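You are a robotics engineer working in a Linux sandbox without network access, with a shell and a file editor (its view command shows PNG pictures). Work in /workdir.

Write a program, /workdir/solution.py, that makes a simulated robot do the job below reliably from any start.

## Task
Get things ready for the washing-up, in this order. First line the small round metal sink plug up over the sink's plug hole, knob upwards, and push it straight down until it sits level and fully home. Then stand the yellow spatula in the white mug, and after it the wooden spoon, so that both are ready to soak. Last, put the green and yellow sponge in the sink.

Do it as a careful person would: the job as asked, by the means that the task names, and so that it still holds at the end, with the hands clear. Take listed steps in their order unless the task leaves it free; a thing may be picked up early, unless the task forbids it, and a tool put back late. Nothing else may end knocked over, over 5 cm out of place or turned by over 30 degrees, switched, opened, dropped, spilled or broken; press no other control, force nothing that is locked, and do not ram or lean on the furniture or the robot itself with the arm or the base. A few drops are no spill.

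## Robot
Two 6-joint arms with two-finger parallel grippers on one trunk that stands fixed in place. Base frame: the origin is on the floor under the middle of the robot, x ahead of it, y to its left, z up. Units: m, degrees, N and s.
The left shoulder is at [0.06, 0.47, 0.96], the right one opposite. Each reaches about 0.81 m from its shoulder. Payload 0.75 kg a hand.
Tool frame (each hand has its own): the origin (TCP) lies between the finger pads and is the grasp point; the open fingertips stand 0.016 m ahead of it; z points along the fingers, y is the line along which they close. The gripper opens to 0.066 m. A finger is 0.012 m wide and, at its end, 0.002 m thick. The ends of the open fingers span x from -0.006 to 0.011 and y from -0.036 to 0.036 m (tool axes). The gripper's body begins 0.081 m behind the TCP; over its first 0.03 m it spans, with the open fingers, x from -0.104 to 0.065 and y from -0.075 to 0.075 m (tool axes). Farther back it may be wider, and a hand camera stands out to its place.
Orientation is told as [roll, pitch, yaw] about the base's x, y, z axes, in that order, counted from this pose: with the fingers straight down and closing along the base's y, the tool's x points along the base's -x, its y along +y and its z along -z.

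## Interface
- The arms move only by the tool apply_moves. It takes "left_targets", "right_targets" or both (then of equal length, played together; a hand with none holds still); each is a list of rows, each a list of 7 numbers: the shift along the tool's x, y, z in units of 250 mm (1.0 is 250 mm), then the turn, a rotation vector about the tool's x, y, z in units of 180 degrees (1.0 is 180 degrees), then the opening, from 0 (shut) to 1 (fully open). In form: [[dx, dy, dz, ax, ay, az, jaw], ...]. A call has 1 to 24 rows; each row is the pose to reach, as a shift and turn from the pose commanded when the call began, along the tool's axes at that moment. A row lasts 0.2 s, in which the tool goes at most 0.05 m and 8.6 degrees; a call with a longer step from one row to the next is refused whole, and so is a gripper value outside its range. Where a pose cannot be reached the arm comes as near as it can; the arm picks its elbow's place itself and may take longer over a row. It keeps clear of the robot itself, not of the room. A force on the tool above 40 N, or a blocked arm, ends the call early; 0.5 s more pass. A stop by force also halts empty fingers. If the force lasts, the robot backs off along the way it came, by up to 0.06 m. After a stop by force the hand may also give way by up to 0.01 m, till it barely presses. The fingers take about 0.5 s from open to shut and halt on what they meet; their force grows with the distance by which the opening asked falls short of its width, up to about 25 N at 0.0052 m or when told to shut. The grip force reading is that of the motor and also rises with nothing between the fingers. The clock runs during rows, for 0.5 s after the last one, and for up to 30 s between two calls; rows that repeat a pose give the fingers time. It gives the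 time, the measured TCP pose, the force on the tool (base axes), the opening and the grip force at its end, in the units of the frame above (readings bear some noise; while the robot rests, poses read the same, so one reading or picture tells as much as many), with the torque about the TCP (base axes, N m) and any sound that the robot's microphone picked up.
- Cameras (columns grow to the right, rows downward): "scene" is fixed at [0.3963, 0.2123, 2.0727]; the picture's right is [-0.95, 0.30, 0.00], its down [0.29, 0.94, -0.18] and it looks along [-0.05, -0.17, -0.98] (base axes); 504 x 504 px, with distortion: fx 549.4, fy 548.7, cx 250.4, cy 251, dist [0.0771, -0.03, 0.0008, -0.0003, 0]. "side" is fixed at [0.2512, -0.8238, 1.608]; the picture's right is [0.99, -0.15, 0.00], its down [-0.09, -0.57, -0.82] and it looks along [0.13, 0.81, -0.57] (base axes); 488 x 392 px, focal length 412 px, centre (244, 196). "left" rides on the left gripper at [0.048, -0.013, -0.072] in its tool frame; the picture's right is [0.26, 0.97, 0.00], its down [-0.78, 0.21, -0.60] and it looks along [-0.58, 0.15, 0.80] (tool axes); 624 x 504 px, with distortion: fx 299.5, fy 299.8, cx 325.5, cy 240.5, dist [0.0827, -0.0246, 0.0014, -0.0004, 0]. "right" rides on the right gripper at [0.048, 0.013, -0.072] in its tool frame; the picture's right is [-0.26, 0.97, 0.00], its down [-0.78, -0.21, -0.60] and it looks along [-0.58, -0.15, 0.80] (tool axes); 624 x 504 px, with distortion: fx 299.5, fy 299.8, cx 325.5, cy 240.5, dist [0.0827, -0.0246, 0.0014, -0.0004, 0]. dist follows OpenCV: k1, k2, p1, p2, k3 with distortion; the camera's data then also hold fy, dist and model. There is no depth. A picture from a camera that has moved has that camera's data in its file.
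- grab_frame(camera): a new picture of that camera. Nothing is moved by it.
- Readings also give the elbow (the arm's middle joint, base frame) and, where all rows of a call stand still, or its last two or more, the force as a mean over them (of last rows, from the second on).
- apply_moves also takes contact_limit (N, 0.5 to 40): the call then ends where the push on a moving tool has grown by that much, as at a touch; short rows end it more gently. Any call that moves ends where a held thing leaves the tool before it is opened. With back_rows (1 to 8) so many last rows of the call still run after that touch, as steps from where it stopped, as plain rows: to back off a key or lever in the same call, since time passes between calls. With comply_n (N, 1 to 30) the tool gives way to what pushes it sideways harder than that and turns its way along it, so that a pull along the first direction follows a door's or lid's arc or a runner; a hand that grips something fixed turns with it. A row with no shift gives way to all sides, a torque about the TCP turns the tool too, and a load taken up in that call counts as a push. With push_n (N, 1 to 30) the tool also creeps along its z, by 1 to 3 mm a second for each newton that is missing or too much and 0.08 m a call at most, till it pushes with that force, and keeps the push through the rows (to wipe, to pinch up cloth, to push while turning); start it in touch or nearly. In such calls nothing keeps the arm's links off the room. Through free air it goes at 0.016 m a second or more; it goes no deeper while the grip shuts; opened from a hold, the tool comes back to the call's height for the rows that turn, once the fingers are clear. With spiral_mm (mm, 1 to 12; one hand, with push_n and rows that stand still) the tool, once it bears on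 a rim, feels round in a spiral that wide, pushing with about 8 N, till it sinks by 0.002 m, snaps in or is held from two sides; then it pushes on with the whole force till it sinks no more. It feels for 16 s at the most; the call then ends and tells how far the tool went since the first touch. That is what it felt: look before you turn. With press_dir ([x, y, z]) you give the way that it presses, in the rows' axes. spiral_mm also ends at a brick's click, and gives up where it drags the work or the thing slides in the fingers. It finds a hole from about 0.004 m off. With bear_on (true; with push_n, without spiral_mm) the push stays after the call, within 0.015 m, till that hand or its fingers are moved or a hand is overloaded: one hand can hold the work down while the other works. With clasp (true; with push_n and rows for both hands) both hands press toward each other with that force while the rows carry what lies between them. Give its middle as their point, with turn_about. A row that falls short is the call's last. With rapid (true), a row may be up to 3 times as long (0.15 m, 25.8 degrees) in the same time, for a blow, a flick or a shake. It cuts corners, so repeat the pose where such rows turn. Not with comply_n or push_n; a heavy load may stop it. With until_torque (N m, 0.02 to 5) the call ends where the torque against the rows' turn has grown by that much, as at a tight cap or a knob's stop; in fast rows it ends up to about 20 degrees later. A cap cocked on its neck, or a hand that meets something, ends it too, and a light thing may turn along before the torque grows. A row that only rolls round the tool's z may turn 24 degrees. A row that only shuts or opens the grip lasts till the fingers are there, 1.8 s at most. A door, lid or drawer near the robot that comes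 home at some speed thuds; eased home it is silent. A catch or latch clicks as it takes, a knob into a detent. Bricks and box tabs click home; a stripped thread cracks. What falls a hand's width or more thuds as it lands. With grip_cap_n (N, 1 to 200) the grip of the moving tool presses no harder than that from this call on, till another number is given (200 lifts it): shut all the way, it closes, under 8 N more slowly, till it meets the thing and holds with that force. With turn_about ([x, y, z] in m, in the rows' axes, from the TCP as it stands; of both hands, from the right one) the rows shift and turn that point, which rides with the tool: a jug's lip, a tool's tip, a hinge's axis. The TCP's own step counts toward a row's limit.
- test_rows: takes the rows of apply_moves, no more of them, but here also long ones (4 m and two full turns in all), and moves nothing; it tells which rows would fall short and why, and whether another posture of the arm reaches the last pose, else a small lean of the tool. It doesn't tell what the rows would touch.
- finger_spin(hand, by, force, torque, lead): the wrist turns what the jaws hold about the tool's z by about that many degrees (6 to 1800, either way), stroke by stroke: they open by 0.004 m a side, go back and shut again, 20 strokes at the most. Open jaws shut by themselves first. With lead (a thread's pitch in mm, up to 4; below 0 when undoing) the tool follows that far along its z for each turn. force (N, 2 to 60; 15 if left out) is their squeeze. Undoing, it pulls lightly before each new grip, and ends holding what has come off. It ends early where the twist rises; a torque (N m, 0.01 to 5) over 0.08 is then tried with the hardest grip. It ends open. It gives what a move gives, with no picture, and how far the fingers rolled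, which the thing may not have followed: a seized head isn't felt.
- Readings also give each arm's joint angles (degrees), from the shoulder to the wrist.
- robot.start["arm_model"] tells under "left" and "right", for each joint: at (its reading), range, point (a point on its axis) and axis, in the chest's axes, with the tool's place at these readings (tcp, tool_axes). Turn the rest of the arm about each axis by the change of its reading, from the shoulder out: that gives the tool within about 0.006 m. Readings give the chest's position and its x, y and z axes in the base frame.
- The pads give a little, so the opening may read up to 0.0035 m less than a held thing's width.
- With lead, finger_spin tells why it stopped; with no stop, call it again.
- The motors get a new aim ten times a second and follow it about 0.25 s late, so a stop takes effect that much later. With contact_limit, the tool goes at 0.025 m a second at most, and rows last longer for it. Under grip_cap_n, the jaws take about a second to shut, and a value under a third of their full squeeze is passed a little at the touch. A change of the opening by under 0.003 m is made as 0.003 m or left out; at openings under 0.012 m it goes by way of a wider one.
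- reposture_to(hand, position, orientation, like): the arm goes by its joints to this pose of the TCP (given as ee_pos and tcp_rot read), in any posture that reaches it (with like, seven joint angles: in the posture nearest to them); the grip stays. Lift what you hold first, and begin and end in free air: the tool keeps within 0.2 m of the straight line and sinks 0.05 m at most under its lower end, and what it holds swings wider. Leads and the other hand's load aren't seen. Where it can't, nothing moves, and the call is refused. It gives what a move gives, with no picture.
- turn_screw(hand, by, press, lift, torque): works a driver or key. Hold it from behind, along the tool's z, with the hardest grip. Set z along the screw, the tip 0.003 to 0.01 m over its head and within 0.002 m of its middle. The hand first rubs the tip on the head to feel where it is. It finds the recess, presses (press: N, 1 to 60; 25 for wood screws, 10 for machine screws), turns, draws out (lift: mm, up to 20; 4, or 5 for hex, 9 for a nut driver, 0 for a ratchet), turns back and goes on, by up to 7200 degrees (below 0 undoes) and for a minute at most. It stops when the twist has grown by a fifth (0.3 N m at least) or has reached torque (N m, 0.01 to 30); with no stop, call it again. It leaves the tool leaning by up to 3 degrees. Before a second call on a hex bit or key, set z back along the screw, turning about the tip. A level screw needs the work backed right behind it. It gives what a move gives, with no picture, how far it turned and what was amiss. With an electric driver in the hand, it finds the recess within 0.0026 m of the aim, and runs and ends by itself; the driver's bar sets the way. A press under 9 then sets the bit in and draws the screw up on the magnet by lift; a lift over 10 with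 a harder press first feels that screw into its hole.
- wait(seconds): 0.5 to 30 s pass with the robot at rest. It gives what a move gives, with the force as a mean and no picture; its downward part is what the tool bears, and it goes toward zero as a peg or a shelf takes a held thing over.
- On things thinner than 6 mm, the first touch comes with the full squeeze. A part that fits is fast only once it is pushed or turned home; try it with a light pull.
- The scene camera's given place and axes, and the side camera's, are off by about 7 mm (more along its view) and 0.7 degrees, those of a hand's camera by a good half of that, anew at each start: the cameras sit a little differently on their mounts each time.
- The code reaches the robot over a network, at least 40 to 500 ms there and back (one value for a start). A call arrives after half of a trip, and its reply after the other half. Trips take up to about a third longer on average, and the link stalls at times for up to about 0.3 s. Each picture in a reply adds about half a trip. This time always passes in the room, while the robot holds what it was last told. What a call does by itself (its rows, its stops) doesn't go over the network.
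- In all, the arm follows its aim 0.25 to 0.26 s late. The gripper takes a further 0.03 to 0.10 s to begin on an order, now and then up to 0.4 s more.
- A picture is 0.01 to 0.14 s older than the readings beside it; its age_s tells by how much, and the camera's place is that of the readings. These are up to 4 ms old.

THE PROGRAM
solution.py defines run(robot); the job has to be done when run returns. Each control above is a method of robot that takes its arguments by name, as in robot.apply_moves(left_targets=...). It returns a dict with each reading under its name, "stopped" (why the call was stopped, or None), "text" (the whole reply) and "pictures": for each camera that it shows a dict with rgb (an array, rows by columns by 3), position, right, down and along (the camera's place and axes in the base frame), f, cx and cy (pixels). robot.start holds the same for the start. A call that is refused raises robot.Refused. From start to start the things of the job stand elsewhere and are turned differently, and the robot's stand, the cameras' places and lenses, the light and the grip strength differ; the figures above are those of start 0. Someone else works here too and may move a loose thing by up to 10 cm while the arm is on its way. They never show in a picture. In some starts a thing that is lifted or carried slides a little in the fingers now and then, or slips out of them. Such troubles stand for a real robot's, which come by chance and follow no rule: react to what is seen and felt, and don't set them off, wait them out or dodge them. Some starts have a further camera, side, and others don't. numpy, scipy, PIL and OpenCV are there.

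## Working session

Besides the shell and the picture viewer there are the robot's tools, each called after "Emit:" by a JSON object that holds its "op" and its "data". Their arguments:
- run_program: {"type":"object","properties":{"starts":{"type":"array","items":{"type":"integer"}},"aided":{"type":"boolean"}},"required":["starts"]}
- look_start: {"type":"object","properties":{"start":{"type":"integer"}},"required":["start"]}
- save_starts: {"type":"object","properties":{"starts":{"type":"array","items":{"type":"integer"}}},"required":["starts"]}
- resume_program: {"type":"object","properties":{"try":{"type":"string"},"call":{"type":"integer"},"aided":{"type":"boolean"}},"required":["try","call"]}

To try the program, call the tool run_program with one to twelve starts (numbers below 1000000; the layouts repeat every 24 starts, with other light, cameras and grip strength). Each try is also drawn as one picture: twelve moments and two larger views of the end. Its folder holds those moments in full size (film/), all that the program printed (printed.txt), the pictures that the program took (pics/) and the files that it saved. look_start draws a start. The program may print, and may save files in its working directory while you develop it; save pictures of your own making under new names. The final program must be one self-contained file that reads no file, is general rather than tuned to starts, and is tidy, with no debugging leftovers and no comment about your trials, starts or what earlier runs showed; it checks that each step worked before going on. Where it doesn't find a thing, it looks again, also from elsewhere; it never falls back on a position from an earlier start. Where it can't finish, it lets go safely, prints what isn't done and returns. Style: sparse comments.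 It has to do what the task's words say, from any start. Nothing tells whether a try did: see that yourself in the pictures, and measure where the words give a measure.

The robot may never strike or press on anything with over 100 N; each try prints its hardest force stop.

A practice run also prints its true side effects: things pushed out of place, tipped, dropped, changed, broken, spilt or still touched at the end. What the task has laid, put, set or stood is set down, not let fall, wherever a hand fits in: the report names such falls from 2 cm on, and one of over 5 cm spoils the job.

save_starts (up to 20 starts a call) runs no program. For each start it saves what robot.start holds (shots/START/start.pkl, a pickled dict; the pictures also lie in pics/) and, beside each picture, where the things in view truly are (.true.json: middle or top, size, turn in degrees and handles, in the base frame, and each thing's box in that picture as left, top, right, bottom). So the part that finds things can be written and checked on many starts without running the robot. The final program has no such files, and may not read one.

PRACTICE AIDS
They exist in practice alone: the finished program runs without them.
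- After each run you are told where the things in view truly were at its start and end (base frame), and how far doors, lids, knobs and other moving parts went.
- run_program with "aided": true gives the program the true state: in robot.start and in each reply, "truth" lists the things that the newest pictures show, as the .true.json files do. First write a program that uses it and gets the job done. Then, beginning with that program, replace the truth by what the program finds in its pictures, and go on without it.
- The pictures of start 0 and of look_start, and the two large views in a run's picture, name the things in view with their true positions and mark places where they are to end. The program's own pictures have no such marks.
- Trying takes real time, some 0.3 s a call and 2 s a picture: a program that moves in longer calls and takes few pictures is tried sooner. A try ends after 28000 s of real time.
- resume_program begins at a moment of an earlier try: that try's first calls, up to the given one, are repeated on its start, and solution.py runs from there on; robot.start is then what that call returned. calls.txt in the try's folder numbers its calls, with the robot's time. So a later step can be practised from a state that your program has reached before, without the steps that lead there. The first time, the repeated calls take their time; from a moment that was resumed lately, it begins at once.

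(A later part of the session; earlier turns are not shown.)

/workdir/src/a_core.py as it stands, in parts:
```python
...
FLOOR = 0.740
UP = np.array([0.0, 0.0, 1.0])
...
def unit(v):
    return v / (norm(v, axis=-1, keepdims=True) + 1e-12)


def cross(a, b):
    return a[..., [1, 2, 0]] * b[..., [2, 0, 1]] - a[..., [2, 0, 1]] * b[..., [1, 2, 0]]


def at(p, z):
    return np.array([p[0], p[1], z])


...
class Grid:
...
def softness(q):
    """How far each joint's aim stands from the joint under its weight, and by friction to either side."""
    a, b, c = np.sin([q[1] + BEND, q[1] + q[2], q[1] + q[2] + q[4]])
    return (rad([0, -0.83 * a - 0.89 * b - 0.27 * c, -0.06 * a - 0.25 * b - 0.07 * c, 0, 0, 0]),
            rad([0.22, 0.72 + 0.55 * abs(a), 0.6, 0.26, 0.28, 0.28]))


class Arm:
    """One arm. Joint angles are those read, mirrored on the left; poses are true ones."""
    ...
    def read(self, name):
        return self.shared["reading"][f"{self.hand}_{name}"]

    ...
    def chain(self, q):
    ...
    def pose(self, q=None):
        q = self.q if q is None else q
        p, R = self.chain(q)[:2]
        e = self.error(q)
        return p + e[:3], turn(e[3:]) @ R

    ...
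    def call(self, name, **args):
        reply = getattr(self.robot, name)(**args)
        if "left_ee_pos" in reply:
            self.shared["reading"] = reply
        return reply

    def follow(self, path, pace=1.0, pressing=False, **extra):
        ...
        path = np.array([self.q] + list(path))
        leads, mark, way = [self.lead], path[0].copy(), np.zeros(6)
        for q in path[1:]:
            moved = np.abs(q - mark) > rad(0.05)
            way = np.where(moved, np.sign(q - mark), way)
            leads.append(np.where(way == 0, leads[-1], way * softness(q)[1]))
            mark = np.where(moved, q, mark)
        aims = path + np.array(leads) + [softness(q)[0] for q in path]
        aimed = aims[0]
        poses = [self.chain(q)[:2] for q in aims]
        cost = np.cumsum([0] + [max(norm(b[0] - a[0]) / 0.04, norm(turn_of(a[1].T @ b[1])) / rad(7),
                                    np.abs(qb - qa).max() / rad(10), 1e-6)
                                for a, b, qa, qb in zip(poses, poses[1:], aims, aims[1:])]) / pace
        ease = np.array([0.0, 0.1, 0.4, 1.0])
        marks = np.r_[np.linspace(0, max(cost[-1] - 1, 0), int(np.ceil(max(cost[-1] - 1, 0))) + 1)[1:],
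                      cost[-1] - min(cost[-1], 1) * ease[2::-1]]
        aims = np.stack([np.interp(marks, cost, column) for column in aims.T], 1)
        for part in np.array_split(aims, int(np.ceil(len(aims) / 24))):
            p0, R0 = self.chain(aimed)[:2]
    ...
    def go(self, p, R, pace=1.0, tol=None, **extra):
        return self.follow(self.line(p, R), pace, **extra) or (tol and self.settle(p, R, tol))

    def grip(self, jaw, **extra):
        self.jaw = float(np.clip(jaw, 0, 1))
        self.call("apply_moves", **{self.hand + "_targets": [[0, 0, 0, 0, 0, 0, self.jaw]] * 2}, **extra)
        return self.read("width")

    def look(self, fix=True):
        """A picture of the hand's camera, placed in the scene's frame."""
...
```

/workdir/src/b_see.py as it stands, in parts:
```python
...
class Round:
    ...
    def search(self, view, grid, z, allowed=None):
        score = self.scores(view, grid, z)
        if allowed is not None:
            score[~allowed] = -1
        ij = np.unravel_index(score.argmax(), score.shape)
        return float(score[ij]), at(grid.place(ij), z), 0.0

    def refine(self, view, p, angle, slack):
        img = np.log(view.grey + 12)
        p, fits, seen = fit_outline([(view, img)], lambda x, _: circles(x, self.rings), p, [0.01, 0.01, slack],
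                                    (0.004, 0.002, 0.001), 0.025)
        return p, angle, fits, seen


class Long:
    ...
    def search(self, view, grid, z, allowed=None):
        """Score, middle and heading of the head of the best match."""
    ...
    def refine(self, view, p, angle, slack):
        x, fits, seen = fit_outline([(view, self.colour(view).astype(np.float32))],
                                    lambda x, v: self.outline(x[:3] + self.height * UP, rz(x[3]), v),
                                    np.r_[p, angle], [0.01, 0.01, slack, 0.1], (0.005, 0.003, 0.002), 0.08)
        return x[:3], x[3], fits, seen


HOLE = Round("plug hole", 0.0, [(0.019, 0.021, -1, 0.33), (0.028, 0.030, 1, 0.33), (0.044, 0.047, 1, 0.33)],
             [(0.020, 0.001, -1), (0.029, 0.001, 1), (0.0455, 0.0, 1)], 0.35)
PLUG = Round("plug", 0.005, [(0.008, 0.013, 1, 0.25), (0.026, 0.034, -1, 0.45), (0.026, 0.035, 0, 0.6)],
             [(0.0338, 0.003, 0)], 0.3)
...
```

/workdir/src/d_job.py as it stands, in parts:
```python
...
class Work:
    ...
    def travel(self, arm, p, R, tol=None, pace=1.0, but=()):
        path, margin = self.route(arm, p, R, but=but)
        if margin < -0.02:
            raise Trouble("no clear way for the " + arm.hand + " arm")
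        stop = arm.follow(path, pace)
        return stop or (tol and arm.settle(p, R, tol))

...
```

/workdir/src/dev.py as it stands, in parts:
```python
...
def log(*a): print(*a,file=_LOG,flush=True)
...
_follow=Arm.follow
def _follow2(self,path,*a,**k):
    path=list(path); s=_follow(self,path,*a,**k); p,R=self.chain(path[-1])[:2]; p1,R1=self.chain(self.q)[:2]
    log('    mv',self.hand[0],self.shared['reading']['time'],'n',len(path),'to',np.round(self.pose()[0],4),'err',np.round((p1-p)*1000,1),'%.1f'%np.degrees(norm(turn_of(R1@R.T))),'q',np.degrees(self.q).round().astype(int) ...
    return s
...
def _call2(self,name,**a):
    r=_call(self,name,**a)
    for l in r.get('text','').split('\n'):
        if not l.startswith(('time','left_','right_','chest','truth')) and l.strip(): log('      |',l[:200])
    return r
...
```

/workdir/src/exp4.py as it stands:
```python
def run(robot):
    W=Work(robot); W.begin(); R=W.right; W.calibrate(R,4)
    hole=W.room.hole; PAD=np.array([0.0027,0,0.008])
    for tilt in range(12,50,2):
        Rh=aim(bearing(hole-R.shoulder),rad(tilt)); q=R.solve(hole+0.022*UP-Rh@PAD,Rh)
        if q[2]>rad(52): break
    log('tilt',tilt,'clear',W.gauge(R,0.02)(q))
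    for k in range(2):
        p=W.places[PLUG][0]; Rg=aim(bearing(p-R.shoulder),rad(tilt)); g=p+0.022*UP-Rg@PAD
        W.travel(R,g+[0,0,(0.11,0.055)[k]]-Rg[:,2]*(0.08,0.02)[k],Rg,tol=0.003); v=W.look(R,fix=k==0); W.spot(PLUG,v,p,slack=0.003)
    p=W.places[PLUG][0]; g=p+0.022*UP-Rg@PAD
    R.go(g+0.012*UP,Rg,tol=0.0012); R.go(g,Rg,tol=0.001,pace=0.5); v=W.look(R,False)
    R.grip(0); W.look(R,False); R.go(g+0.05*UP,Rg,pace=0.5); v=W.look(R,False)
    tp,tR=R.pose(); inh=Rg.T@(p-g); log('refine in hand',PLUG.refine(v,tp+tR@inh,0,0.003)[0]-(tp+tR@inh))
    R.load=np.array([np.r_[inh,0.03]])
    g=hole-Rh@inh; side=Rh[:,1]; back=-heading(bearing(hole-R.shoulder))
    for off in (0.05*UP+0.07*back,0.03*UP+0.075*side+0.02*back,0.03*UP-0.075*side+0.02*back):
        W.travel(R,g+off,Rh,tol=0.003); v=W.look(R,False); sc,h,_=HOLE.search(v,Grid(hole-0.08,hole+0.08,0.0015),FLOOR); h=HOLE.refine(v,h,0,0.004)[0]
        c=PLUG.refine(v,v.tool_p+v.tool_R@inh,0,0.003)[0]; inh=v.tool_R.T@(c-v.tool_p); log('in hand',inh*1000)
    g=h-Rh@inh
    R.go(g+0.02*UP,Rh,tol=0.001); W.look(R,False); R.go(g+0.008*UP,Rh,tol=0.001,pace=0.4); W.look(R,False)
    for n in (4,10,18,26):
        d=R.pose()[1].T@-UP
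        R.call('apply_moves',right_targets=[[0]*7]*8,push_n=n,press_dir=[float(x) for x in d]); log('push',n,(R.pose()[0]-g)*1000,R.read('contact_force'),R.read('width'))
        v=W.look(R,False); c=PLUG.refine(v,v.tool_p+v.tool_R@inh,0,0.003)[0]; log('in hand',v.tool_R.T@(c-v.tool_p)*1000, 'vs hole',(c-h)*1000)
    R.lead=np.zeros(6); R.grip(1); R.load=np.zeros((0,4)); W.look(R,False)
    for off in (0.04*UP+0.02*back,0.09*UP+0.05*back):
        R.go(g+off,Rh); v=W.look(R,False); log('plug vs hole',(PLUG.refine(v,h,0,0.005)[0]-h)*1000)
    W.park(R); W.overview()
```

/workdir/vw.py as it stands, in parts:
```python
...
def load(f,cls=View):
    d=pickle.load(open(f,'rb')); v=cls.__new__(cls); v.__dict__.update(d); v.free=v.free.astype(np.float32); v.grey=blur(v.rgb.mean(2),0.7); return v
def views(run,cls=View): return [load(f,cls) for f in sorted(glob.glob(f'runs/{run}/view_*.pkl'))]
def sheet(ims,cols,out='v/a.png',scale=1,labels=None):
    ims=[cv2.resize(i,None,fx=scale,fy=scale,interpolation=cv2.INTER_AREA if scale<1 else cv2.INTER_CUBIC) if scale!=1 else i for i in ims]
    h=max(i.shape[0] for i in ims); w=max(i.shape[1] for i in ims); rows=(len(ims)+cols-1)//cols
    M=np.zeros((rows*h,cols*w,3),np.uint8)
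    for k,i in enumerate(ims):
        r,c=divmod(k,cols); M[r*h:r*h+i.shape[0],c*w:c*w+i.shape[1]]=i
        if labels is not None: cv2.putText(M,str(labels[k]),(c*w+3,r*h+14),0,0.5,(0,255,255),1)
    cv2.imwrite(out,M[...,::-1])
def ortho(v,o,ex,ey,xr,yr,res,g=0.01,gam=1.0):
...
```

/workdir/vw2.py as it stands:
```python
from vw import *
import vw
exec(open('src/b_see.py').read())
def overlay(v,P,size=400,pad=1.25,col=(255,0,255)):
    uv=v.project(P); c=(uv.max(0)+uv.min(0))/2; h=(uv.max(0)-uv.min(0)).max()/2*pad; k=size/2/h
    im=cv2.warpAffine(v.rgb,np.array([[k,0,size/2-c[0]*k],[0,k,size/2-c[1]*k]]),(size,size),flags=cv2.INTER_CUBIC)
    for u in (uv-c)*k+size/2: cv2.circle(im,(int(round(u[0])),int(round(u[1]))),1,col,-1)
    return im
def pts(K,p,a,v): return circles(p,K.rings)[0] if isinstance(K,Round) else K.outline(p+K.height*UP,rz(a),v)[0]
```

View /workdir/v/a.png

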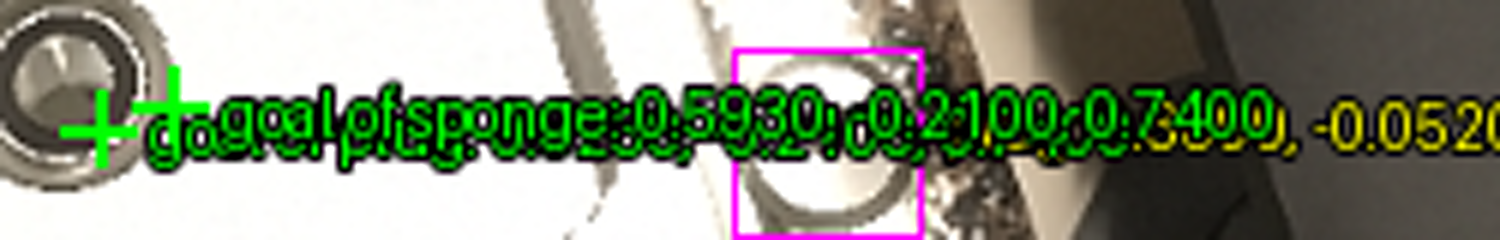

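View /workdir/runs/006_start0/film.png

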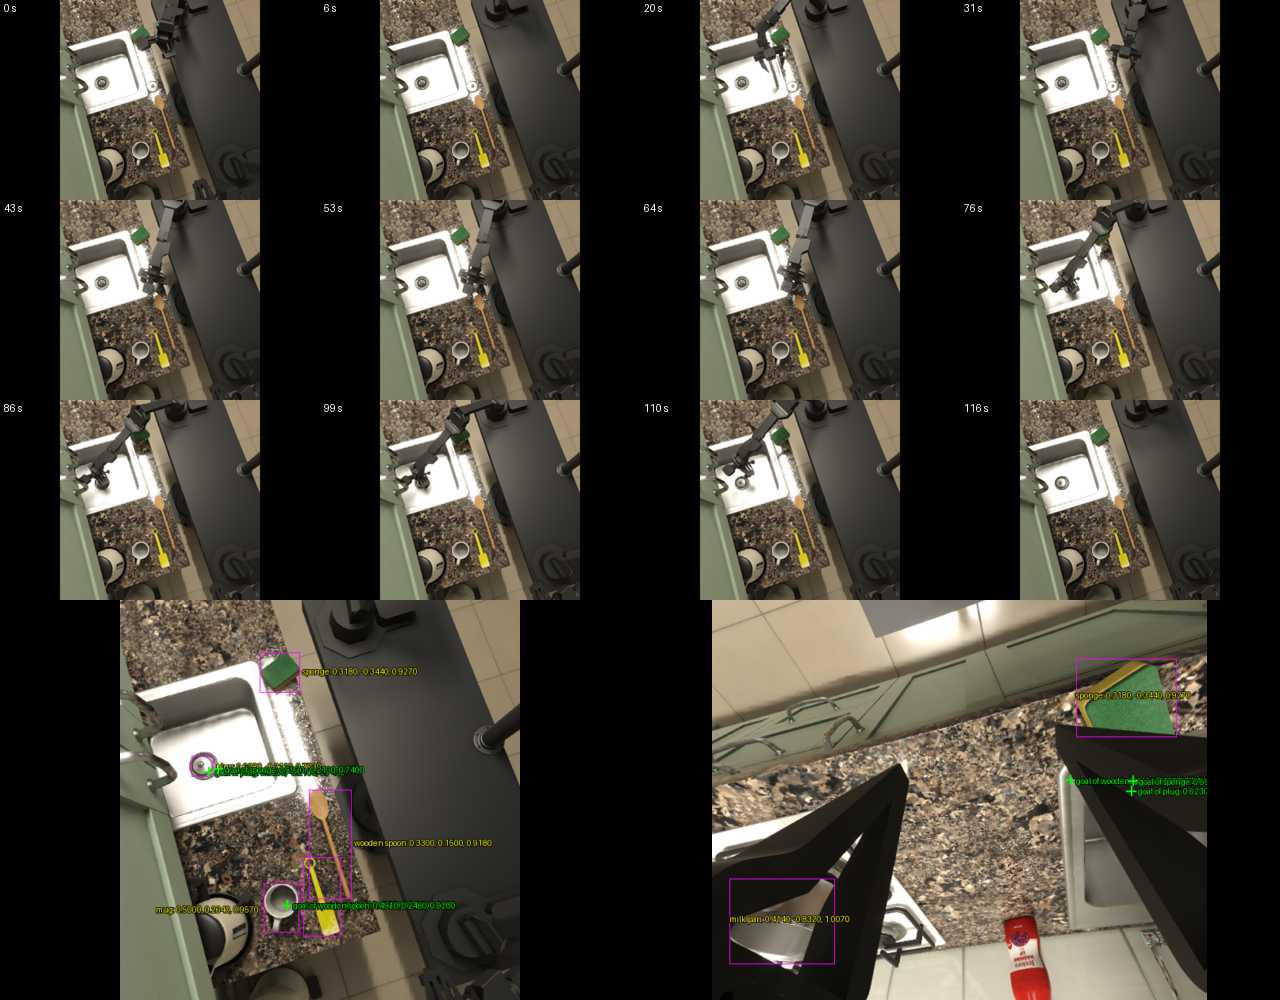

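```bash
cd /workdir && python3 -c "
import cv2,numpy as np
a=cv2.imread('start0/pics/000_side.png')[160:290,180:488]; b=cv2.imread('start0/pics/000_right.png')[230:330,316:624]
cv2.imwrite('v/a.png',cv2.resize(np.vstack([a,b]),None,fx=3.5,fy=3.5,interpolation=cv2.INTER_CUBIC))
"
```

```text
(no output)
```

View /workdir/v/a.png

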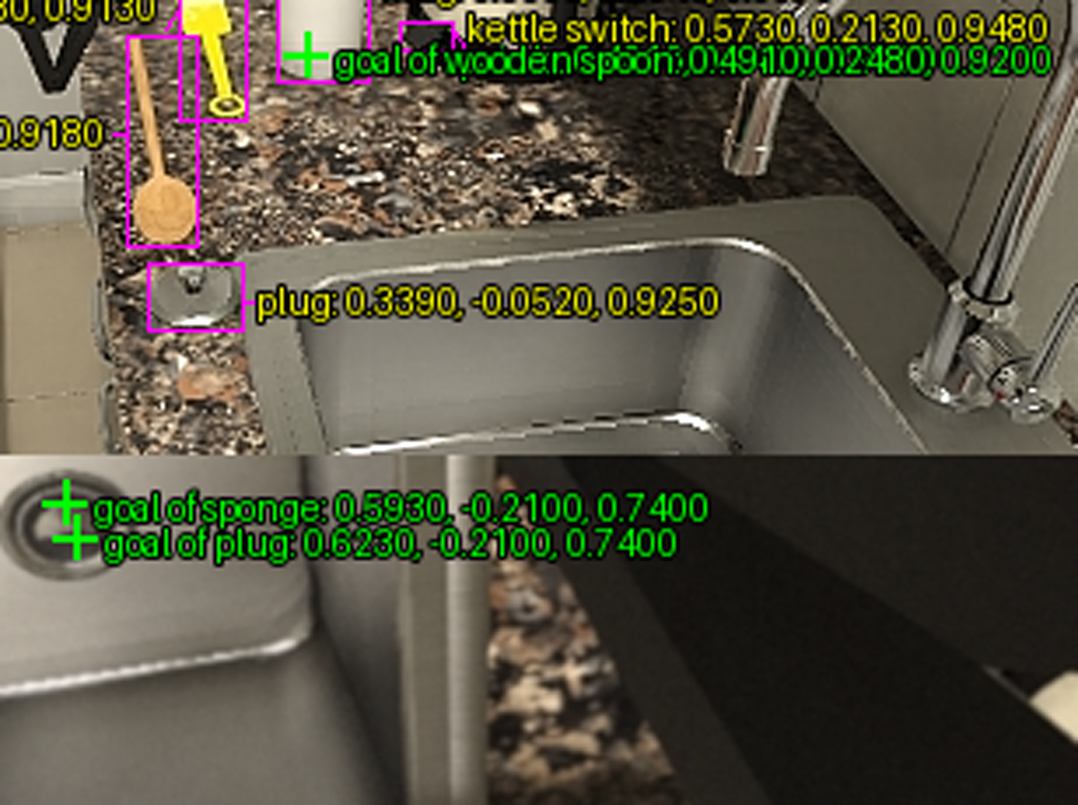

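```bash
cd /workdir && python3 -c "
from vw2 import *
V=views('006_start0'); ims=[]
for k in (11,12,13,15,20,21):
    v=V[k]; ims.append(ortho(v,[0.631,-0.2305,0.74],[1,0,0],[0,1,0],(-0.055,0.055),(-0.055,0.055),0.0002,gam=0.7))
sheet(ims,3,labels=(11,12,13,15,20,21))
"
```

```text
(no output)
```

View /workdir/v/a.png

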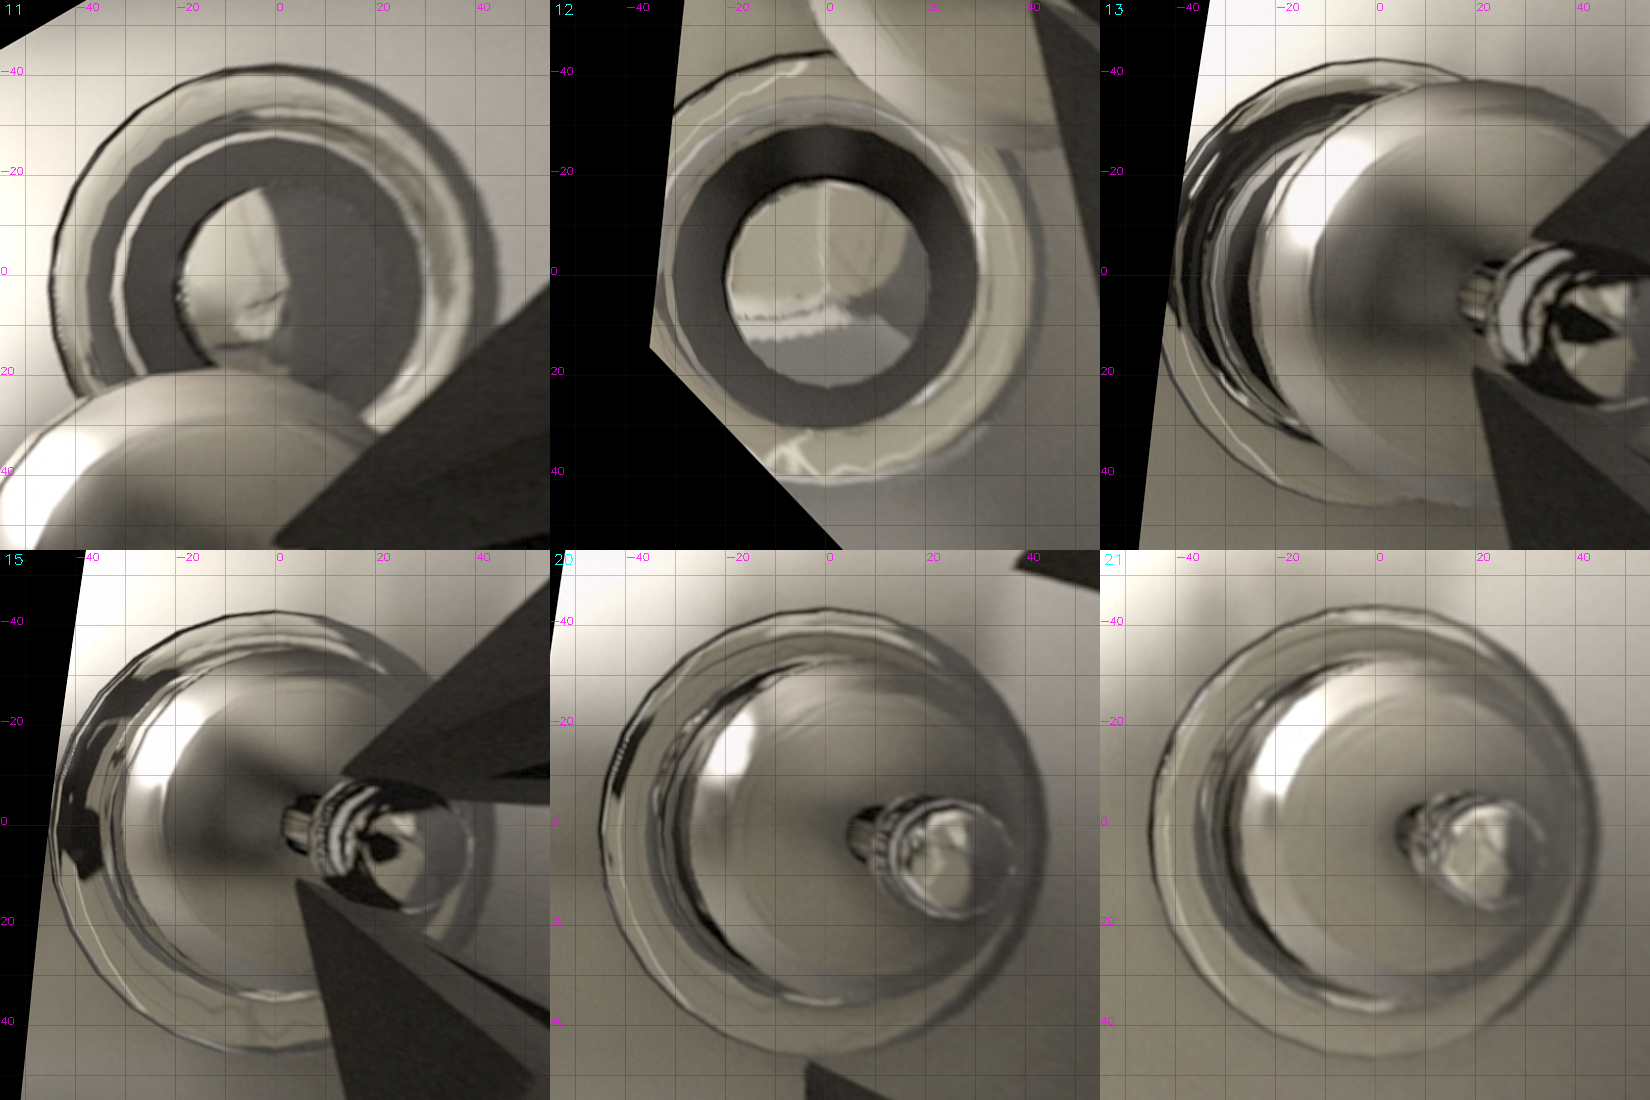

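```bash
cd /workdir && python3 - <<'E'
s=open('src/dev.py').read()
s=s.replace("if not l.startswith(('time','left_','right_','chest','truth'))","if not l.startswith(('time','left','right','chest','truth','stops so far'))")
s=s.replace("def _follow2(self,path,*a,**k):\n    path=list(path); s=_follow(self,path,*a,**k);","_MV=[]\ndef _follow2(self,path,*a,**k):\n    path=list(path); q0=self.q; s=_follow(self,path,*a,**k); _MV.append(dict(hand=self.hand,q0=q0,goal=path[-1],n=len(path),q=self.q,daim=self.daim,F=self.read('contact_force'),T=self.read('ft_torque'),stop=s,t=self.shared['reading']['time'],shoulder=self.shoulder)); _pk.dump(_MV,open('mv.pkl','wb'));")
open('src/dev.py','w').write(s)
s=open('src/a_core.py').read()
s=s.replace("        aimed = aims[0]\n","        aimed = aims[0]\n        self.daim = aims[-1] - aims[0]\n")
open('src/a_core.py','w').write(s)
s=open('src/b_see.py').read()
s=s.replace("[(0.020, 0.001, -1), (0.029, 0.001, 1), (0.0455, 0.0, 1)]","[(0.0297, 0.001, 1), (0.0449, 0.0, 1), (0.0449, 0.0, 1)]")
open('src/b_see.py','w').write(s)
s=open('src/exp4.py').read()
a=s.index("    for off in (0.05*UP+0.07*back"); 
s=s[:a]+'''    def tr():
        r=robot.grab_frame(camera='right'); T={t['name']:t for t in r['truth']}; 
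        return T
    HT=np.array([t for t in robot.start['truth'] if 'hole' in t['name']][0]['top'])
    for off in (0.05*UP+0.085*side+0.03*back,):
        W.travel(R,g+off,Rh,tol=0.003); v=W.look(R,False); sc,h,_=HOLE.search(v,Grid(hole-0.08,hole+0.08,0.0015),FLOOR); h=HOLE.refine(v,h,0,0.004)[0]
        c=PLUG.refine(v,v.tool_p+v.tool_R@inh,0,0.003)[0]; inh=v.tool_R.T@(c-v.tool_p); log('in hand',inh*1000)
    g=h-Rh@inh
    def off(tag):
        t=tr()['plug']; d=np.array(t['centre'])-HT; log(tag,'TRUE',d*1000,'tilt',t['tilt'],'tcp',(R.pose()[0]-g)*1000,'F',R.read('contact_force'),'w',R.read('width')); return d
    R.go(g+0.012*UP,Rh,tol=0.0015); d=off('hover'); 
    p=R.pose()[0]; g2=at(p-d,g[2]); R.go(g2+0.004*UP,Rh,tol=0.001); off('low')
    for k in range(7):
        d=off('press %d'%k); dirn=unit(-UP+0.27*back); Rn=R.pose()[1]; step=Rn.T@(0.004*dirn-0.7*at(d,0))/0.25
        R.call('apply_moves',right_targets=[[*map(float,step*t),0,0,0,0] for t in (0.3,0.6,1,1)])
    off('pressed'); R.call('wait',seconds=2); off('pressed'); W.look(R,False)
    step=Rn.T@(-0.02*dirn)/0.25; R.call('apply_moves',right_targets=[[*map(float,step*t),0,0,0,0] for t in (0.3,0.6,1,1)]); off('eased')
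    for k in range(4):
        step=Rn.T@(0.004*side)/0.25; R.call('apply_moves',right_targets=[[*map(float,step*t),0,0,0,0] for t in (0.3,0.6,1,1)]); off('side')
    for k in range(4):
        step=Rn.T@(0.004*UP)/0.25; R.call('apply_moves',right_targets=[[*map(float,step*t),0,0,0,0] for t in (0.3,0.6,1,1)]); off('up')
    R.go(g2+0.01*UP,Rh,tol=0.001); R.go(g2,Rh,tol=0.001); off('again')
    d=R.pose()[1].T@-UP
    R.call('apply_moves',right_targets=[[0]*7]*4,push_n=15,spiral_mm=5,press_dir=[float(x) for x in d]); off('spiral')
    R.grip(1); off('open')
'''
open('src/exp5.py','w').write(s)
E
./mk.sh src/a_core.py src/b_see.py src/c_room.py src/d_job.py src/dev.py src/exp5.py
```

```text
(no output)
```

Emit:
{"op": "run_program", "data": {"starts": [3], "aided": true}}

```text
start 3: the program ran to its end; ended at 172 s after 117 calls; force stops 0; side effects: run sink drain1 plug is still touched; picture: runs/007_start3/film.png
truly, at the start (base frame, m): plug middle [0.261, -0.051, 0.923], turned -78.0 degrees; kitchen sink plug hole top [0.573, -0.21, 0.74], turned -90.0 degrees; spatula middle [0.351, 0.293, 0.913], turned 95.0 degrees; mug middle [0.45, 0.208, 0.957], turned 90.0 degrees; wooden spoon middle [0.261, 0.155, 0.918], turned 91.0 degrees; sponge middle [0.263, -0.38, 0.926]; sink bowl inside top [0.543, -0.21, 0.74], turned -90.0 degrees; kettle lid middle [0.621, 0.265, 1.125], turned to -0.0 degrees (shut 0.0, open 82.0); tap spout middle [0.7, -0.21, 1.182], turned to 0.0 degrees (shut 0.0, open 60.0); kettle switch middle [0.523, 0.213, 0.948], turned to 0.0 degrees (shut 0.0, open 14.0); kettle middle [0.62, 0.237, 1.024], turned -90.0 degrees
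truly, at the end (base frame, m): plug middle [0.573, -0.213, 0.754], turned -117.0 degrees; kitchen sink plug hole top [0.573, -0.21, 0.74], turned -90.0 degrees; spatula middle [0.351, 0.293, 0.913], turned 95.0 degrees; mug middle [0.45, 0.208, 0.957], turned 90.0 degrees; wooden spoon middle [0.261, 0.155, 0.918], turned 91.0 degrees; sponge middle [0.263, -0.38, 0.926]; sink bowl inside top [0.543, -0.21, 0.74], turned -90.0 degrees; tap lever middle [0.778, -0.27, 0.982], turned to 0.0 degrees (shut 0.0, open 40.0); top kitchen unit drawer middle [0.478, 0.207, 0.79], slid to 0.0 (shut 0.0, open 0.475); kitchen unit sink cupboard door middle [0.277, -0.209, 0.443], turned to 0.0 degrees (shut 0.0, open 94.0); tap spout middle [0.7, -0.21, 1.182], turned to 0.0 degrees (shut 0.0, open 60.0); washing-up liquid middle [0.75, -0.53, 1.022], turned -80.0 degrees; second kitchen unit drawer middle [0.478, 0.207, 0.644], slid to 0.0 (shut 0.0, open 0.475)
truly, parts that move: kettle lid turns from 0 (shut) to 82 (open) degrees: -0 at the start, -0 to -0 on the way, -0 at the end; tap spout turns from 0 (shut) to 60 (open) degrees: 0 at the start, 0 to 0 on the way, 0 at the end; kettle switch turns from 0 (shut) to 14 (open) degrees: 0 at the start, 0 to 0 on the way, 0 at the end; top kitchen unit drawer slides from 0 (shut) to 475 (open) mm: 0 at the start, 0 to 0 on the way, 0 at the end; tap lever turns from 0 (shut) to 40 (open) degrees: 0 at the start, 0 to 0 on the way, 0 at the end; second kitchen unit drawer slides from 0 (shut) to 475 (open) mm: 0 at the start, 0 to 0 on the way, 0 at the end; kitchen unit sink cupboard door turns from 0 (shut) to 94 (open) degrees: 0 at the start, 0 to 0 on the way, 0 at the end
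```

```bash
cd /workdir && grep -v "^    mv" runs/007_start3/log.txt | tail -n +14 | cut -c1-220
```

```text
  view 1 right mounted fixed True tcp [0.2819 0.0074 1.0656] innov [-4.9 -0.3 -1.2] [2.66 3.87 0.27]
  view 2 right mounted fixed True tcp [ 0.132  -0.0183  1.026 ] innov [3.2 2.2 0.9] [-0.81 -0.37 -0.52]
  view 3 right mounted fixed True tcp [ 0.3644 -0.1323  1.0264] innov [-1.5  0.3  1.1] [ 0.58 -0.15 -0.34]
  view 4 right mounted fixed True tcp [ 0.2289 -0.1104  1.0276] innov [-0.5  0.2 -0.1] [ 0.06 -0.12 -0.06]
tilt 12 clear 0.014916551457929588
  view 5 right mounted fixed True tcp [ 0.2514 -0.0615  1.1304] innov [ 0.3  0.2 -0.3] [ 0.08 -0.04  0.06]
   search plug 0.29 [ 0.2585 -0.0478  0.91  ] 0
  view 6 right mounted fixed False tcp [ 0.2559 -0.0513  1.014 ] innov [-0.1  0.   0.3] [ 0.03 -0.01  0.01]
   search plug 0.33 [ 0.2585 -0.0498  0.91  ] 0
   refine plug [ 0.2599 -0.0485  0.9085] 0.0 fits 0.92 seen 0.85
  view 7 right mounted fixed False tcp [ 0.2611 -0.0475  0.9388] innov [-0.  -0.2  0. ] [ 0.01 -0.01 -0.01]
   grip right (0,) -> 0.019 force 26.0
  view 8 right mounted fixed False tcp [ 0.2608 -0.0478  0.9389] innov [-0.  -0.1  0. ] [ 0. -0. -0.]
  view 9 right mounted fixed False tcp [ 0.261  -0.0465  0.9891] innov [0.1 0.3 0.5] [ 0.06 -0.02  0.01]
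   refine plug [ 0.26   -0.0481  0.9601] 0.0 fits 0.76 seen 0.68
refine in hand [-0.0004 -0.0006  0.0013]
  view 10 right mounted fixed False tcp [ 0.5029 -0.1439  0.8207] innov [0.3 0.2 0.9] [-0.01 -0.12  0.06]
   search plug hole 0.43 [ 0.5693 -0.2093  0.74  ] 0
   refine plug hole [ 0.5664 -0.2068  0.7434] 0.0 fits 0.65 seen 0.61
   refine plug [ 0.5016 -0.1449  0.7911] 0.0 fits 0.77 seen 0.65
in hand [ 7.7731 -0.3289 28.5766]
hover TRUE [-2. -2. 27.] tilt 1 tcp [ 0.3595 -1.7638 12.2458] F [-16.2, -7.2, 1.3] w 0.019
low TRUE [-1.  1. 19.] tilt 1 tcp [0.5393 1.1772 3.8839] F [-1.2, -0.1, -7.9] w 0.019
press 0 TRUE [-1.  1. 19.] tilt 1 tcp [0.5393 1.1772 3.8839] F [-1.2, -0.1, -7.9] w 0.019
press 1 TRUE [ 1.  2. 21.] tilt 1 tcp [2.5959 1.7575 5.7126] F [-0.4, -0.1, -4.6] w 0.019
press 2 TRUE [ 1.  2. 19.] tilt 1 tcp [3.113  2.0038 4.3386] F [20.9, 11.8, -6.4] w 0.019
press 3 TRUE [ 2.  0. 18.] tilt 1 tcp [3.482  0.3414 3.0743] F [17.9, 10.9, -4.7] w 0.019
press 4 TRUE [ 0. -1. 14.] tilt 1 tcp [ 2.0814 -0.7472 -0.1693] F [18.1, 10.2, -6.3] w 0.019
press 5 TRUE [ 0. -1. 14.] tilt 1 tcp [ 1.8403 -1.0019 -0.8379] F [19.9, 11.1, -3.5] w 0.019
press 6 TRUE [ 0. -1. 13.] tilt 0 tcp [ 1.9544 -1.0839 -1.2019] F [16.6, 9.1, 0.1] w 0.019
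pressed TRUE [ 0. -1. 13.] tilt 0 tcp [ 2.1397 -0.9706 -1.1766] F [14.9, 7.6, 0.7] w 0.019
pressed TRUE [ 0. -1. 13.] tilt 0 tcp [ 2.1514 -0.9155 -1.1843] F [11.0, 5.2, -0.5] w 0.019
  view 11 right mounted fixed False tcp [ 0.5698 -0.2067  0.7717] innov [ 0. -0.  0.] [ 0. -0.  0.]
eased TRUE [ 0. -1. 20.] tilt 1 tcp [ 1.5897 -1.2713  5.2075] F [-8.4, -5.2, -4.9] w 0.019
side TRUE [ 0.  3. 23.] tilt 1 tcp [1.6585 3.0677 7.8198] F [3.2, 0.4, -3.8] w 0.019
side TRUE [-2.  7. 23.] tilt 1 tcp [-0.1379  7.3989  8.2957] F [0.7, -1.3, -1.5] w 0.019
side TRUE [-4. 11. 24.] tilt 1 tcp [-1.8302 10.9356  8.5501] F [9.9, 3.7, -3.5] w 0.019
side TRUE [-5. 13. 24.] tilt 1 tcp [-3.2866 13.3367  8.8921] F [-0.5, -1.5, -2.5] w 0.019
up TRUE [-6. 14. 24.] tilt 1 tcp [-4.2111 14.2487  8.9885] F [7.5, 4.1, -5.2] w 0.019
up TRUE [-7. 13. 24.] tilt 1 tcp [-5.3758 13.7595  9.079 ] F [2.9, 0.6, -6.9] w 0.019
up TRUE [-9. 14. 25.] tilt 2 tcp [-6.6753 14.1686  9.6197] F [11.7, 7.4, -9.6] w 0.019
up TRUE [-10.  13.  28.] tilt 2 tcp [-7.6695 13.8733 12.8716] F [5.3, 3.6, -8.9] w 0.019
again TRUE [ 2.  1. 19.] tilt 1 tcp [3.8399 1.7389 3.914 ] F [-20.4, -11.0, 3.1] w 0.019
      | the right tool went since the first touch: [-0.0029, -0.0034, -0.0027]
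spiral TRUE [-1. -2. 13.] tilt 0 tcp [ 1.3607 -1.1384 -4.1389] F [-0.2, 1.7, 15.9] w 0.019
   grip right (1,) -> 0.065 force 0.0
open TRUE [ 0. -3. 14.] tilt 0 tcp [-3.1164  5.4285 -6.6724] F [-5.7, 3.2, 11.4] w 0.065
```

```bash
cd /workdir && cat > t15.py <<'E'
from vw import *
np.set_printoptions(precision=2,suppress=True,linewidth=200)
M=pickle.load(open(f'runs/{sys.argv[1]}/mv.pkl','rb'))
a=Arm.__new__(Arm); rows=[]; prev={}
for m in M:
    a.shoulder=m['shoulder']; p,R,ax,pt=a.chain(m['q']); tau=cross(ax,p-pt)@np.array(m['F'])+ax@np.array(m['T']); m['tau']=tau
    o=prev.get(m['hand']); prev[m['hand']]=m
    if o is None or m['n']>1 or m['t']-o['t']>1.6: continue
    rows.append((np.degrees(m['goal']-m['q0']),np.degrees(m['q']-m['q0']),np.degrees(m['daim']),tau-o['tau'],np.degrees(softness(m['q'])[1]),tau,o['tau']))
A=np.array(rows); print(len(A))
for j in range(6):
    dl=A[:,2,j]-A[:,1,j]; k=(dl@A[:,3,j])/(dl@dl); print('joint',j,'K Nm/deg %.3f'%k,'res deg %.3f'%np.std(A[:,3,j]/k-dl))
    for r in A[:int(sys.argv[2])]:
        if j in (1,2,4): print('     want %5.2f got %5.2f daim %5.2f  stick %.2f  lead(tau) %5.2f -> %5.2f'%(r[0,j],r[1,j],r[2,j],r[4,j],r[6,j]/k,r[5,j]/k))
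E
python3 t15.py 007_start3 16
```

```text
35
joint 0 K Nm/deg -3.582 res deg 0.143
joint 1 K Nm/deg -0.193 res deg 21.472
     want -0.64 got -0.71 daim -2.53  stick 0.95  lead(tau) 11.28 -> -7.01
     want  0.03 got  0.08 daim  0.03  stick 0.98  lead(tau) 17.92 -> 12.90
     want  0.63 got  0.60 daim  0.69  stick 0.98  lead(tau) 12.90 -> 14.63
     want  0.03 got  0.00 daim  0.03  stick 0.98  lead(tau) 14.63 -> -7.44
     want  0.03 got  0.03 daim  0.03  stick 0.98  lead(tau) -7.44 -> 13.46
     want  0.00 got  0.06 daim  0.00  stick 0.98  lead(tau) 13.46 -> -7.64
     want -0.00 got -0.04 daim -0.00  stick 0.98  lead(tau) -0.19 -> -17.83
     want  0.04 got -0.09 daim  0.04  stick 0.98  lead(tau) -17.83 ->  2.11
     want  0.23 got  0.36 daim  0.22  stick 1.16  lead(tau) 17.75 -> -10.69
     want -0.13 got  0.02 daim -2.45  stick 1.16  lead(tau) -10.69 -> -22.53
     want  0.18 got  0.46 daim  0.18  stick 1.20  lead(tau) -10.91 -> -12.25
     want -0.28 got -0.05 daim -2.67  stick 1.20  lead(tau) -12.25 ->  0.99
     want -0.23 got -0.24 daim -0.23  stick 1.20  lead(tau)  0.99 -> -28.80
     want  0.01 got -0.05 daim  0.02  stick 1.20  lead(tau) -28.80 ->  2.06
     want  0.07 got -0.03 daim  2.40  stick 1.20  lead(tau)  2.06 -> -15.66
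     want  0.09 got -0.00 daim  0.09  stick 1.20  lead(tau) -15.66 -> -11.69
joint 2 K Nm/deg -8.556 res deg 0.545
     want  0.40 got  0.71 daim  0.40  stick 0.60  lead(tau)  0.27 ->  0.18
     want  0.25 got  0.24 daim  0.25  stick 0.60  lead(tau)  0.35 ->  0.28
     want  1.42 got  1.62 daim  1.42  stick 0.60  lead(tau)  0.28 ->  0.33
     want -0.21 got -0.35 daim -1.41  stick 0.60  lead(tau)  0.33 -> -0.65
     want  0.15 got  0.43 daim  1.35  stick 0.60  lead(tau) -0.65 ->  0.33
     want -0.29 got -0.60 daim -1.49  stick 0.60  lead(tau)  0.33 -> -0.59
     want -0.28 got -0.69 daim -1.49  stick 0.60  lead(tau)  0.60 -> -0.21
     want  0.41 got  0.70 daim  1.61  stick 0.60  lead(tau) -0.21 ->  0.55
     want -0.87 got -0.72 daim -1.20  stick 0.60  lead(tau)  0.35 -> -0.70
     want -0.15 got -0.33 daim -0.15  stick 0.60  lead(tau) -0.70 -> -0.33
     want -0.55 got -1.31 daim -0.55  stick 0.60  lead(tau) -0.74 -> -0.76
     want  0.77 got  1.07 daim  1.97  stick 0.60  lead(tau) -0.76 ->  0.68
     want -0.30 got -0.97 daim -1.50  stick 0.60  lead(tau)  0.68 -> -0.41
     want  0.67 got  0.98 daim  1.87  stick 0.60  lead(tau) -0.41 ->  0.67
     want -0.31 got  0.04 daim -1.51  stick 0.60  lead(tau)  0.67 -> -0.71
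     want -0.35 got -0.22 daim -0.35  stick 0.60  lead(tau) -0.71 -> -0.61
joint 3 K Nm/deg -0.138 res deg 2.026
joint 4 K Nm/deg 2.210 res deg 2.224
     want -0.42 got -0.48 daim -0.42  stick 0.28  lead(tau) -0.22 -> -0.91
     want  0.04 got -0.06 daim  0.04  stick 0.28  lead(tau) -0.21 -> -0.27
     want -2.00 got -2.09 daim -2.10  stick 0.28  lead(tau) -0.27 -> -0.27
     want  0.09 got  0.16 daim  0.65  stick 0.28  lead(tau) -0.27 ->  1.42
     want -0.08 got -0.49 daim -0.64  stick 0.28  lead(tau)  1.42 -> -0.32
     want  0.41 got  1.01 daim  0.97  stick 0.28  lead(tau) -0.32 ->  1.24
     want  0.32 got  0.72 daim  0.88  stick 0.28  lead(tau) -1.58 -> -0.03
     want -0.41 got -1.01 daim -0.97  stick 0.28  lead(tau) -0.03 -> -1.30
     want  0.62 got  1.10 daim  1.18  stick 0.28  lead(tau) -0.39 ->  1.62
     want -0.47 got -0.43 daim -1.03  stick 0.28  lead(tau)  1.62 ->  0.29
     want  0.27 got  0.87 daim  0.27  stick 0.28  lead(tau)  1.81 ->  1.89
     want -0.60 got -0.71 daim -1.16  stick 0.28  lead(tau)  1.89 -> -2.01
     want  0.11 got  0.40 daim  0.67  stick 0.28  lead(tau) -2.01 ->  0.28
     want -0.29 got -0.60 daim -0.85  stick 0.28  lead(tau)  0.28 -> -1.90
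     want  0.31 got  0.21 daim  0.87  stick 0.28  lead(tau) -1.90 ->  1.60
     want  0.10 got  0.12 daim  0.10  stick 0.28  lead(tau)  1.60 ->  1.48
joint 5 K Nm/deg 0.003 res deg 34.512
```

```bash
cd /workdir && cat > t16.py <<'E'
from vw import *
np.set_printoptions(precision=2,suppress=True,linewidth=200,formatter={'float':lambda x:'%6.2f'%x})
M=[m for m in pickle.load(open(f'runs/{sys.argv[1]}/mv.pkl','rb')) if m['hand']=='right']
aim_=M[0]['q0'].copy()
for k,m in enumerate(M):
    aim_=aim_+m['daim']
    if int(sys.argv[2])<=k<int(sys.argv[3]): print('%5.1f %2d'%(m['t'],m['n']),'daim',np.degrees(m['daim']),'dq',np.degrees(m['q']-m['q0']),'lag',np.degrees(aim_-m['q']-softness(m['q'])[0]+softness(M[0]['q0'])[0]))
E
python3 t16.py 007_start3 5 42
```

```text
 37.1 17 daim [  0.40  30.80 -66.15  -1.41  69.29   1.44] dq [  0.52  29.28 -65.21  -1.42  68.80   1.80] lag [  0.40   0.88   0.02  -0.95  -0.27   0.96]
 41.3  5 daim [ -0.57   0.10  23.62   0.03 -22.80  -0.89] dq [ -0.40   0.78  22.03   0.00 -21.82  -0.60] lag [  0.24   0.23   1.68  -0.91  -1.24   0.67]
 42.6  1 daim [  0.72  -2.53   0.40   0.03  -0.42   0.83] dq [  0.44  -0.71   0.71  -0.09  -0.48   0.40] lag [  0.52  -1.60   1.36  -0.79  -1.18   1.10]
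 46.1  4 daim [ -0.83   5.15   7.82   0.55 -11.20  -0.94] dq [ -0.53   3.21   7.56   0.39 -11.23  -0.40] lag [  0.22   0.38   1.62  -0.63  -1.15   0.56]
 47.4  1 daim [  0.58   0.03   0.25  -0.72   0.04   0.02] dq [  0.19   0.08   0.24  -0.40  -0.06  -0.30] lag [  0.61   0.33   1.63  -0.95  -1.05   0.88]
 48.8  1 daim [ -0.49   0.69   1.42   0.73  -2.10   0.55] dq [ -0.05   0.60   1.62   0.32  -2.09   0.10] lag [  0.16   0.42   1.43  -0.55  -1.06   1.33]
 50.2  1 daim [ -0.01   0.03  -1.41  -0.63   0.65   0.21] dq [ -0.16   0.00  -0.35  -0.12   0.16   0.30] lag [  0.32   0.45   0.38  -1.06  -0.58   1.24]
 51.5  1 daim [  0.44   0.03   1.35   0.01  -0.64  -0.65] dq [  0.20   0.03   0.43  -0.30  -0.49  -0.10] lag [  0.56   0.46   1.29  -0.75  -0.73   0.68]
 52.9  1 daim [ -0.04   0.00  -1.49   0.52   0.97   0.01] dq [  0.17   0.06  -0.60   0.13   1.01   0.00] lag [  0.35   0.40   0.41  -0.35  -0.77   0.69]
 54.5  1 daim [ -0.44  -1.96   1.52   0.18  -1.16   0.01] dq [ -0.44  -0.06   0.60   0.79  -0.91  -0.30] lag [  0.35  -1.51   1.32  -0.96  -1.01   1.00]
 55.8  1 daim [  0.67  -0.00  -1.49  -1.12   0.88   0.55] dq [  0.41  -0.04  -0.69  -0.90   0.72   0.40] lag [  0.61  -1.47   0.53  -1.18  -0.86   1.15]
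 57.2  1 daim [ -0.62   0.04   1.61   0.81  -0.97  -0.65] dq [ -0.18  -0.09   0.70   0.11  -1.01  -0.20] lag [  0.17  -1.33   1.44  -0.47  -0.82   0.70]
 63.9  3 daim [  0.04  -2.24  -8.21   0.08  10.10   0.70] dq [ -0.07  -1.73  -7.50   0.31   9.95   0.20] lag [  0.31  -1.70   0.58  -0.80  -0.62   1.20]
 69.4 18 daim [-27.59  28.31  -8.58  -3.30 -17.26  10.98] dq [-27.44  26.18  -8.90  -3.51 -17.32  11.60] lag [  0.16   0.63   1.02  -0.59  -0.60   0.58]
 70.8  1 daim [ -0.03   0.22  -1.20   1.25   1.18  -1.18] dq [ -0.21   0.36  -0.72   1.30   1.10  -1.10] lag [  0.34   0.49   0.54  -0.63  -0.51   0.50]
 72.1  1 daim [  0.44  -2.45  -0.15  -1.08  -1.03   1.04] dq [  0.10   0.02  -0.33  -0.50  -0.43   0.50] lag [  0.68  -1.98   0.72  -1.22  -1.12   1.04]
 75.7  6 daim [-10.07  10.21  -7.70   3.08   0.22 -11.60] dq [ -9.89   7.73  -7.14   2.70  -0.61 -11.40] lag [  0.48   0.62   0.22  -0.74  -0.31   0.84]
 77.1  1 daim [  0.70   0.18  -0.55  -0.66   0.27   0.92] dq [  0.39   0.46  -1.31  -0.20   0.87   0.40] lag [  0.78   0.35   0.99  -1.19  -0.91   1.35]
 78.5  1 daim [ -0.57  -2.67   1.97   0.59  -1.16  -0.04] dq [ -0.06  -0.05   1.07   0.08  -0.71   0.50] lag [  0.27  -2.28   1.88  -0.69  -1.36   0.81]
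 79.8  1 daim [ -0.08  -0.23  -1.50  -0.02   0.67  -0.56] dq [ -0.09  -0.24  -0.97   0.13   0.40  -0.30] lag [  0.28  -2.26   1.36  -0.84  -1.09   0.55]
 81.3  1 daim [  0.02   0.02   1.87  -0.52  -0.85  -0.24] dq [ -0.04  -0.05   0.98  -0.71  -0.60  -0.30] lag [  0.34  -2.20   2.25  -0.65  -1.34   0.60]
 82.7  1 daim [  0.44   2.40  -1.51   1.09   0.87   0.62] dq [  0.21  -0.03   0.04   1.00   0.21   0.20] lag [  0.57   0.23   0.70  -0.56  -0.67   1.02]
 84.0  1 daim [ -0.59   0.09  -0.35  -0.96   0.10  -0.70] dq [ -0.28  -0.00  -0.22  -0.60   0.12  -0.60] lag [  0.26   0.32   0.57  -0.93  -0.69   0.91]
 85.8  1 daim [  0.03   1.37  -0.94   0.70  -1.03   0.91] dq [ -0.00   1.38  -1.49   0.70  -0.42   0.70] lag [  0.30   0.32   1.12  -0.92  -1.30   1.12]
 87.2  1 daim [  0.04  -0.01   1.75  -1.04  -0.05  -0.91] dq [ -0.01   0.02   1.41  -1.10  -0.40  -0.30] lag [  0.34   0.28   1.46  -0.86  -0.94   0.51]
 88.5  1 daim [  0.05  -0.05  -2.06   1.11   0.56  -0.05] dq [  0.00  -0.00  -1.09   0.90   0.35  -0.40] lag [  0.39   0.25   0.49  -0.65  -0.73   0.85]
 89.9  1 daim [  0.05  -0.03   1.43  -0.83   0.01   0.91] dq [ -0.01   0.06   0.34  -0.40   0.13   0.50] lag [  0.45   0.15   1.57  -1.08  -0.86   1.26]
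 91.2  1 daim [  0.31  -2.34  -1.32   0.61  -0.56  -0.71] dq [  0.10  -0.02  -1.11   0.30  -0.12  -0.10] lag [  0.66  -2.16   1.37  -0.77  -1.30   0.65]
 92.7  1 daim [ -0.04  -0.07   2.19  -0.73  -0.01  -0.05] dq [  0.01  -0.07   1.48  -0.50  -0.23  -0.10] lag [  0.61  -2.17   2.08  -1.00  -1.07   0.69]
 94.0  1 daim [ -0.05  -0.02  -1.69   0.81   0.56   0.05] dq [  0.03  -0.12  -0.28   0.61   0.32  -0.20] lag [  0.53  -2.07   0.67  -0.80  -0.84   0.94]
132.6  1 daim [ -2.02   3.22  -1.24   0.10   0.50  -1.90] dq [ -1.74   0.74  -1.09   0.12   0.49  -1.60] lag [ -1.37   1.84  -0.44  -0.40  -0.91  -1.26]
134.0  1 daim [  0.04   0.18  -0.15  -0.02   0.01  -0.05] dq [ -0.01   0.04  -0.12  -0.10   0.10   0.00] lag [ -1.31   1.98  -0.46  -0.31  -1.00  -1.31]
135.3  1 daim [  0.44   0.14  -0.02   0.09  -0.56  -0.05] dq [  0.14   0.25  -0.10   0.11  -0.22  -0.20] lag [ -1.01   1.87  -0.38  -0.34  -1.34  -1.16]
136.7  1 daim [ -0.52  -2.52   1.20  -0.02   0.69   0.71] dq [ -0.15  -0.24   0.74  -0.11   0.44   0.20] lag [ -1.38  -0.42   0.08  -0.25  -1.09  -0.65]
138.1  1 daim [  0.51   2.52  -1.86   0.09  -0.88  -0.61] dq [  0.15   0.07  -1.11   0.09  -0.70   0.10] lag [ -1.02   2.05  -0.66  -0.24  -1.27  -1.36]
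139.5  1 daim [ -0.52   0.06   1.66   0.00   0.94  -0.15] dq [ -0.15   0.13   1.33   0.01   0.32  -0.40] lag [ -1.40   1.97  -0.34  -0.25  -0.65  -1.12]
141.0  1 daim [  0.51  -2.48  -2.08  -0.01   0.07   0.81] dq [  0.27   0.04  -2.13  -0.11   0.56   0.80] lag [ -1.16  -0.53  -0.29  -0.16  -1.14  -1.11]
```

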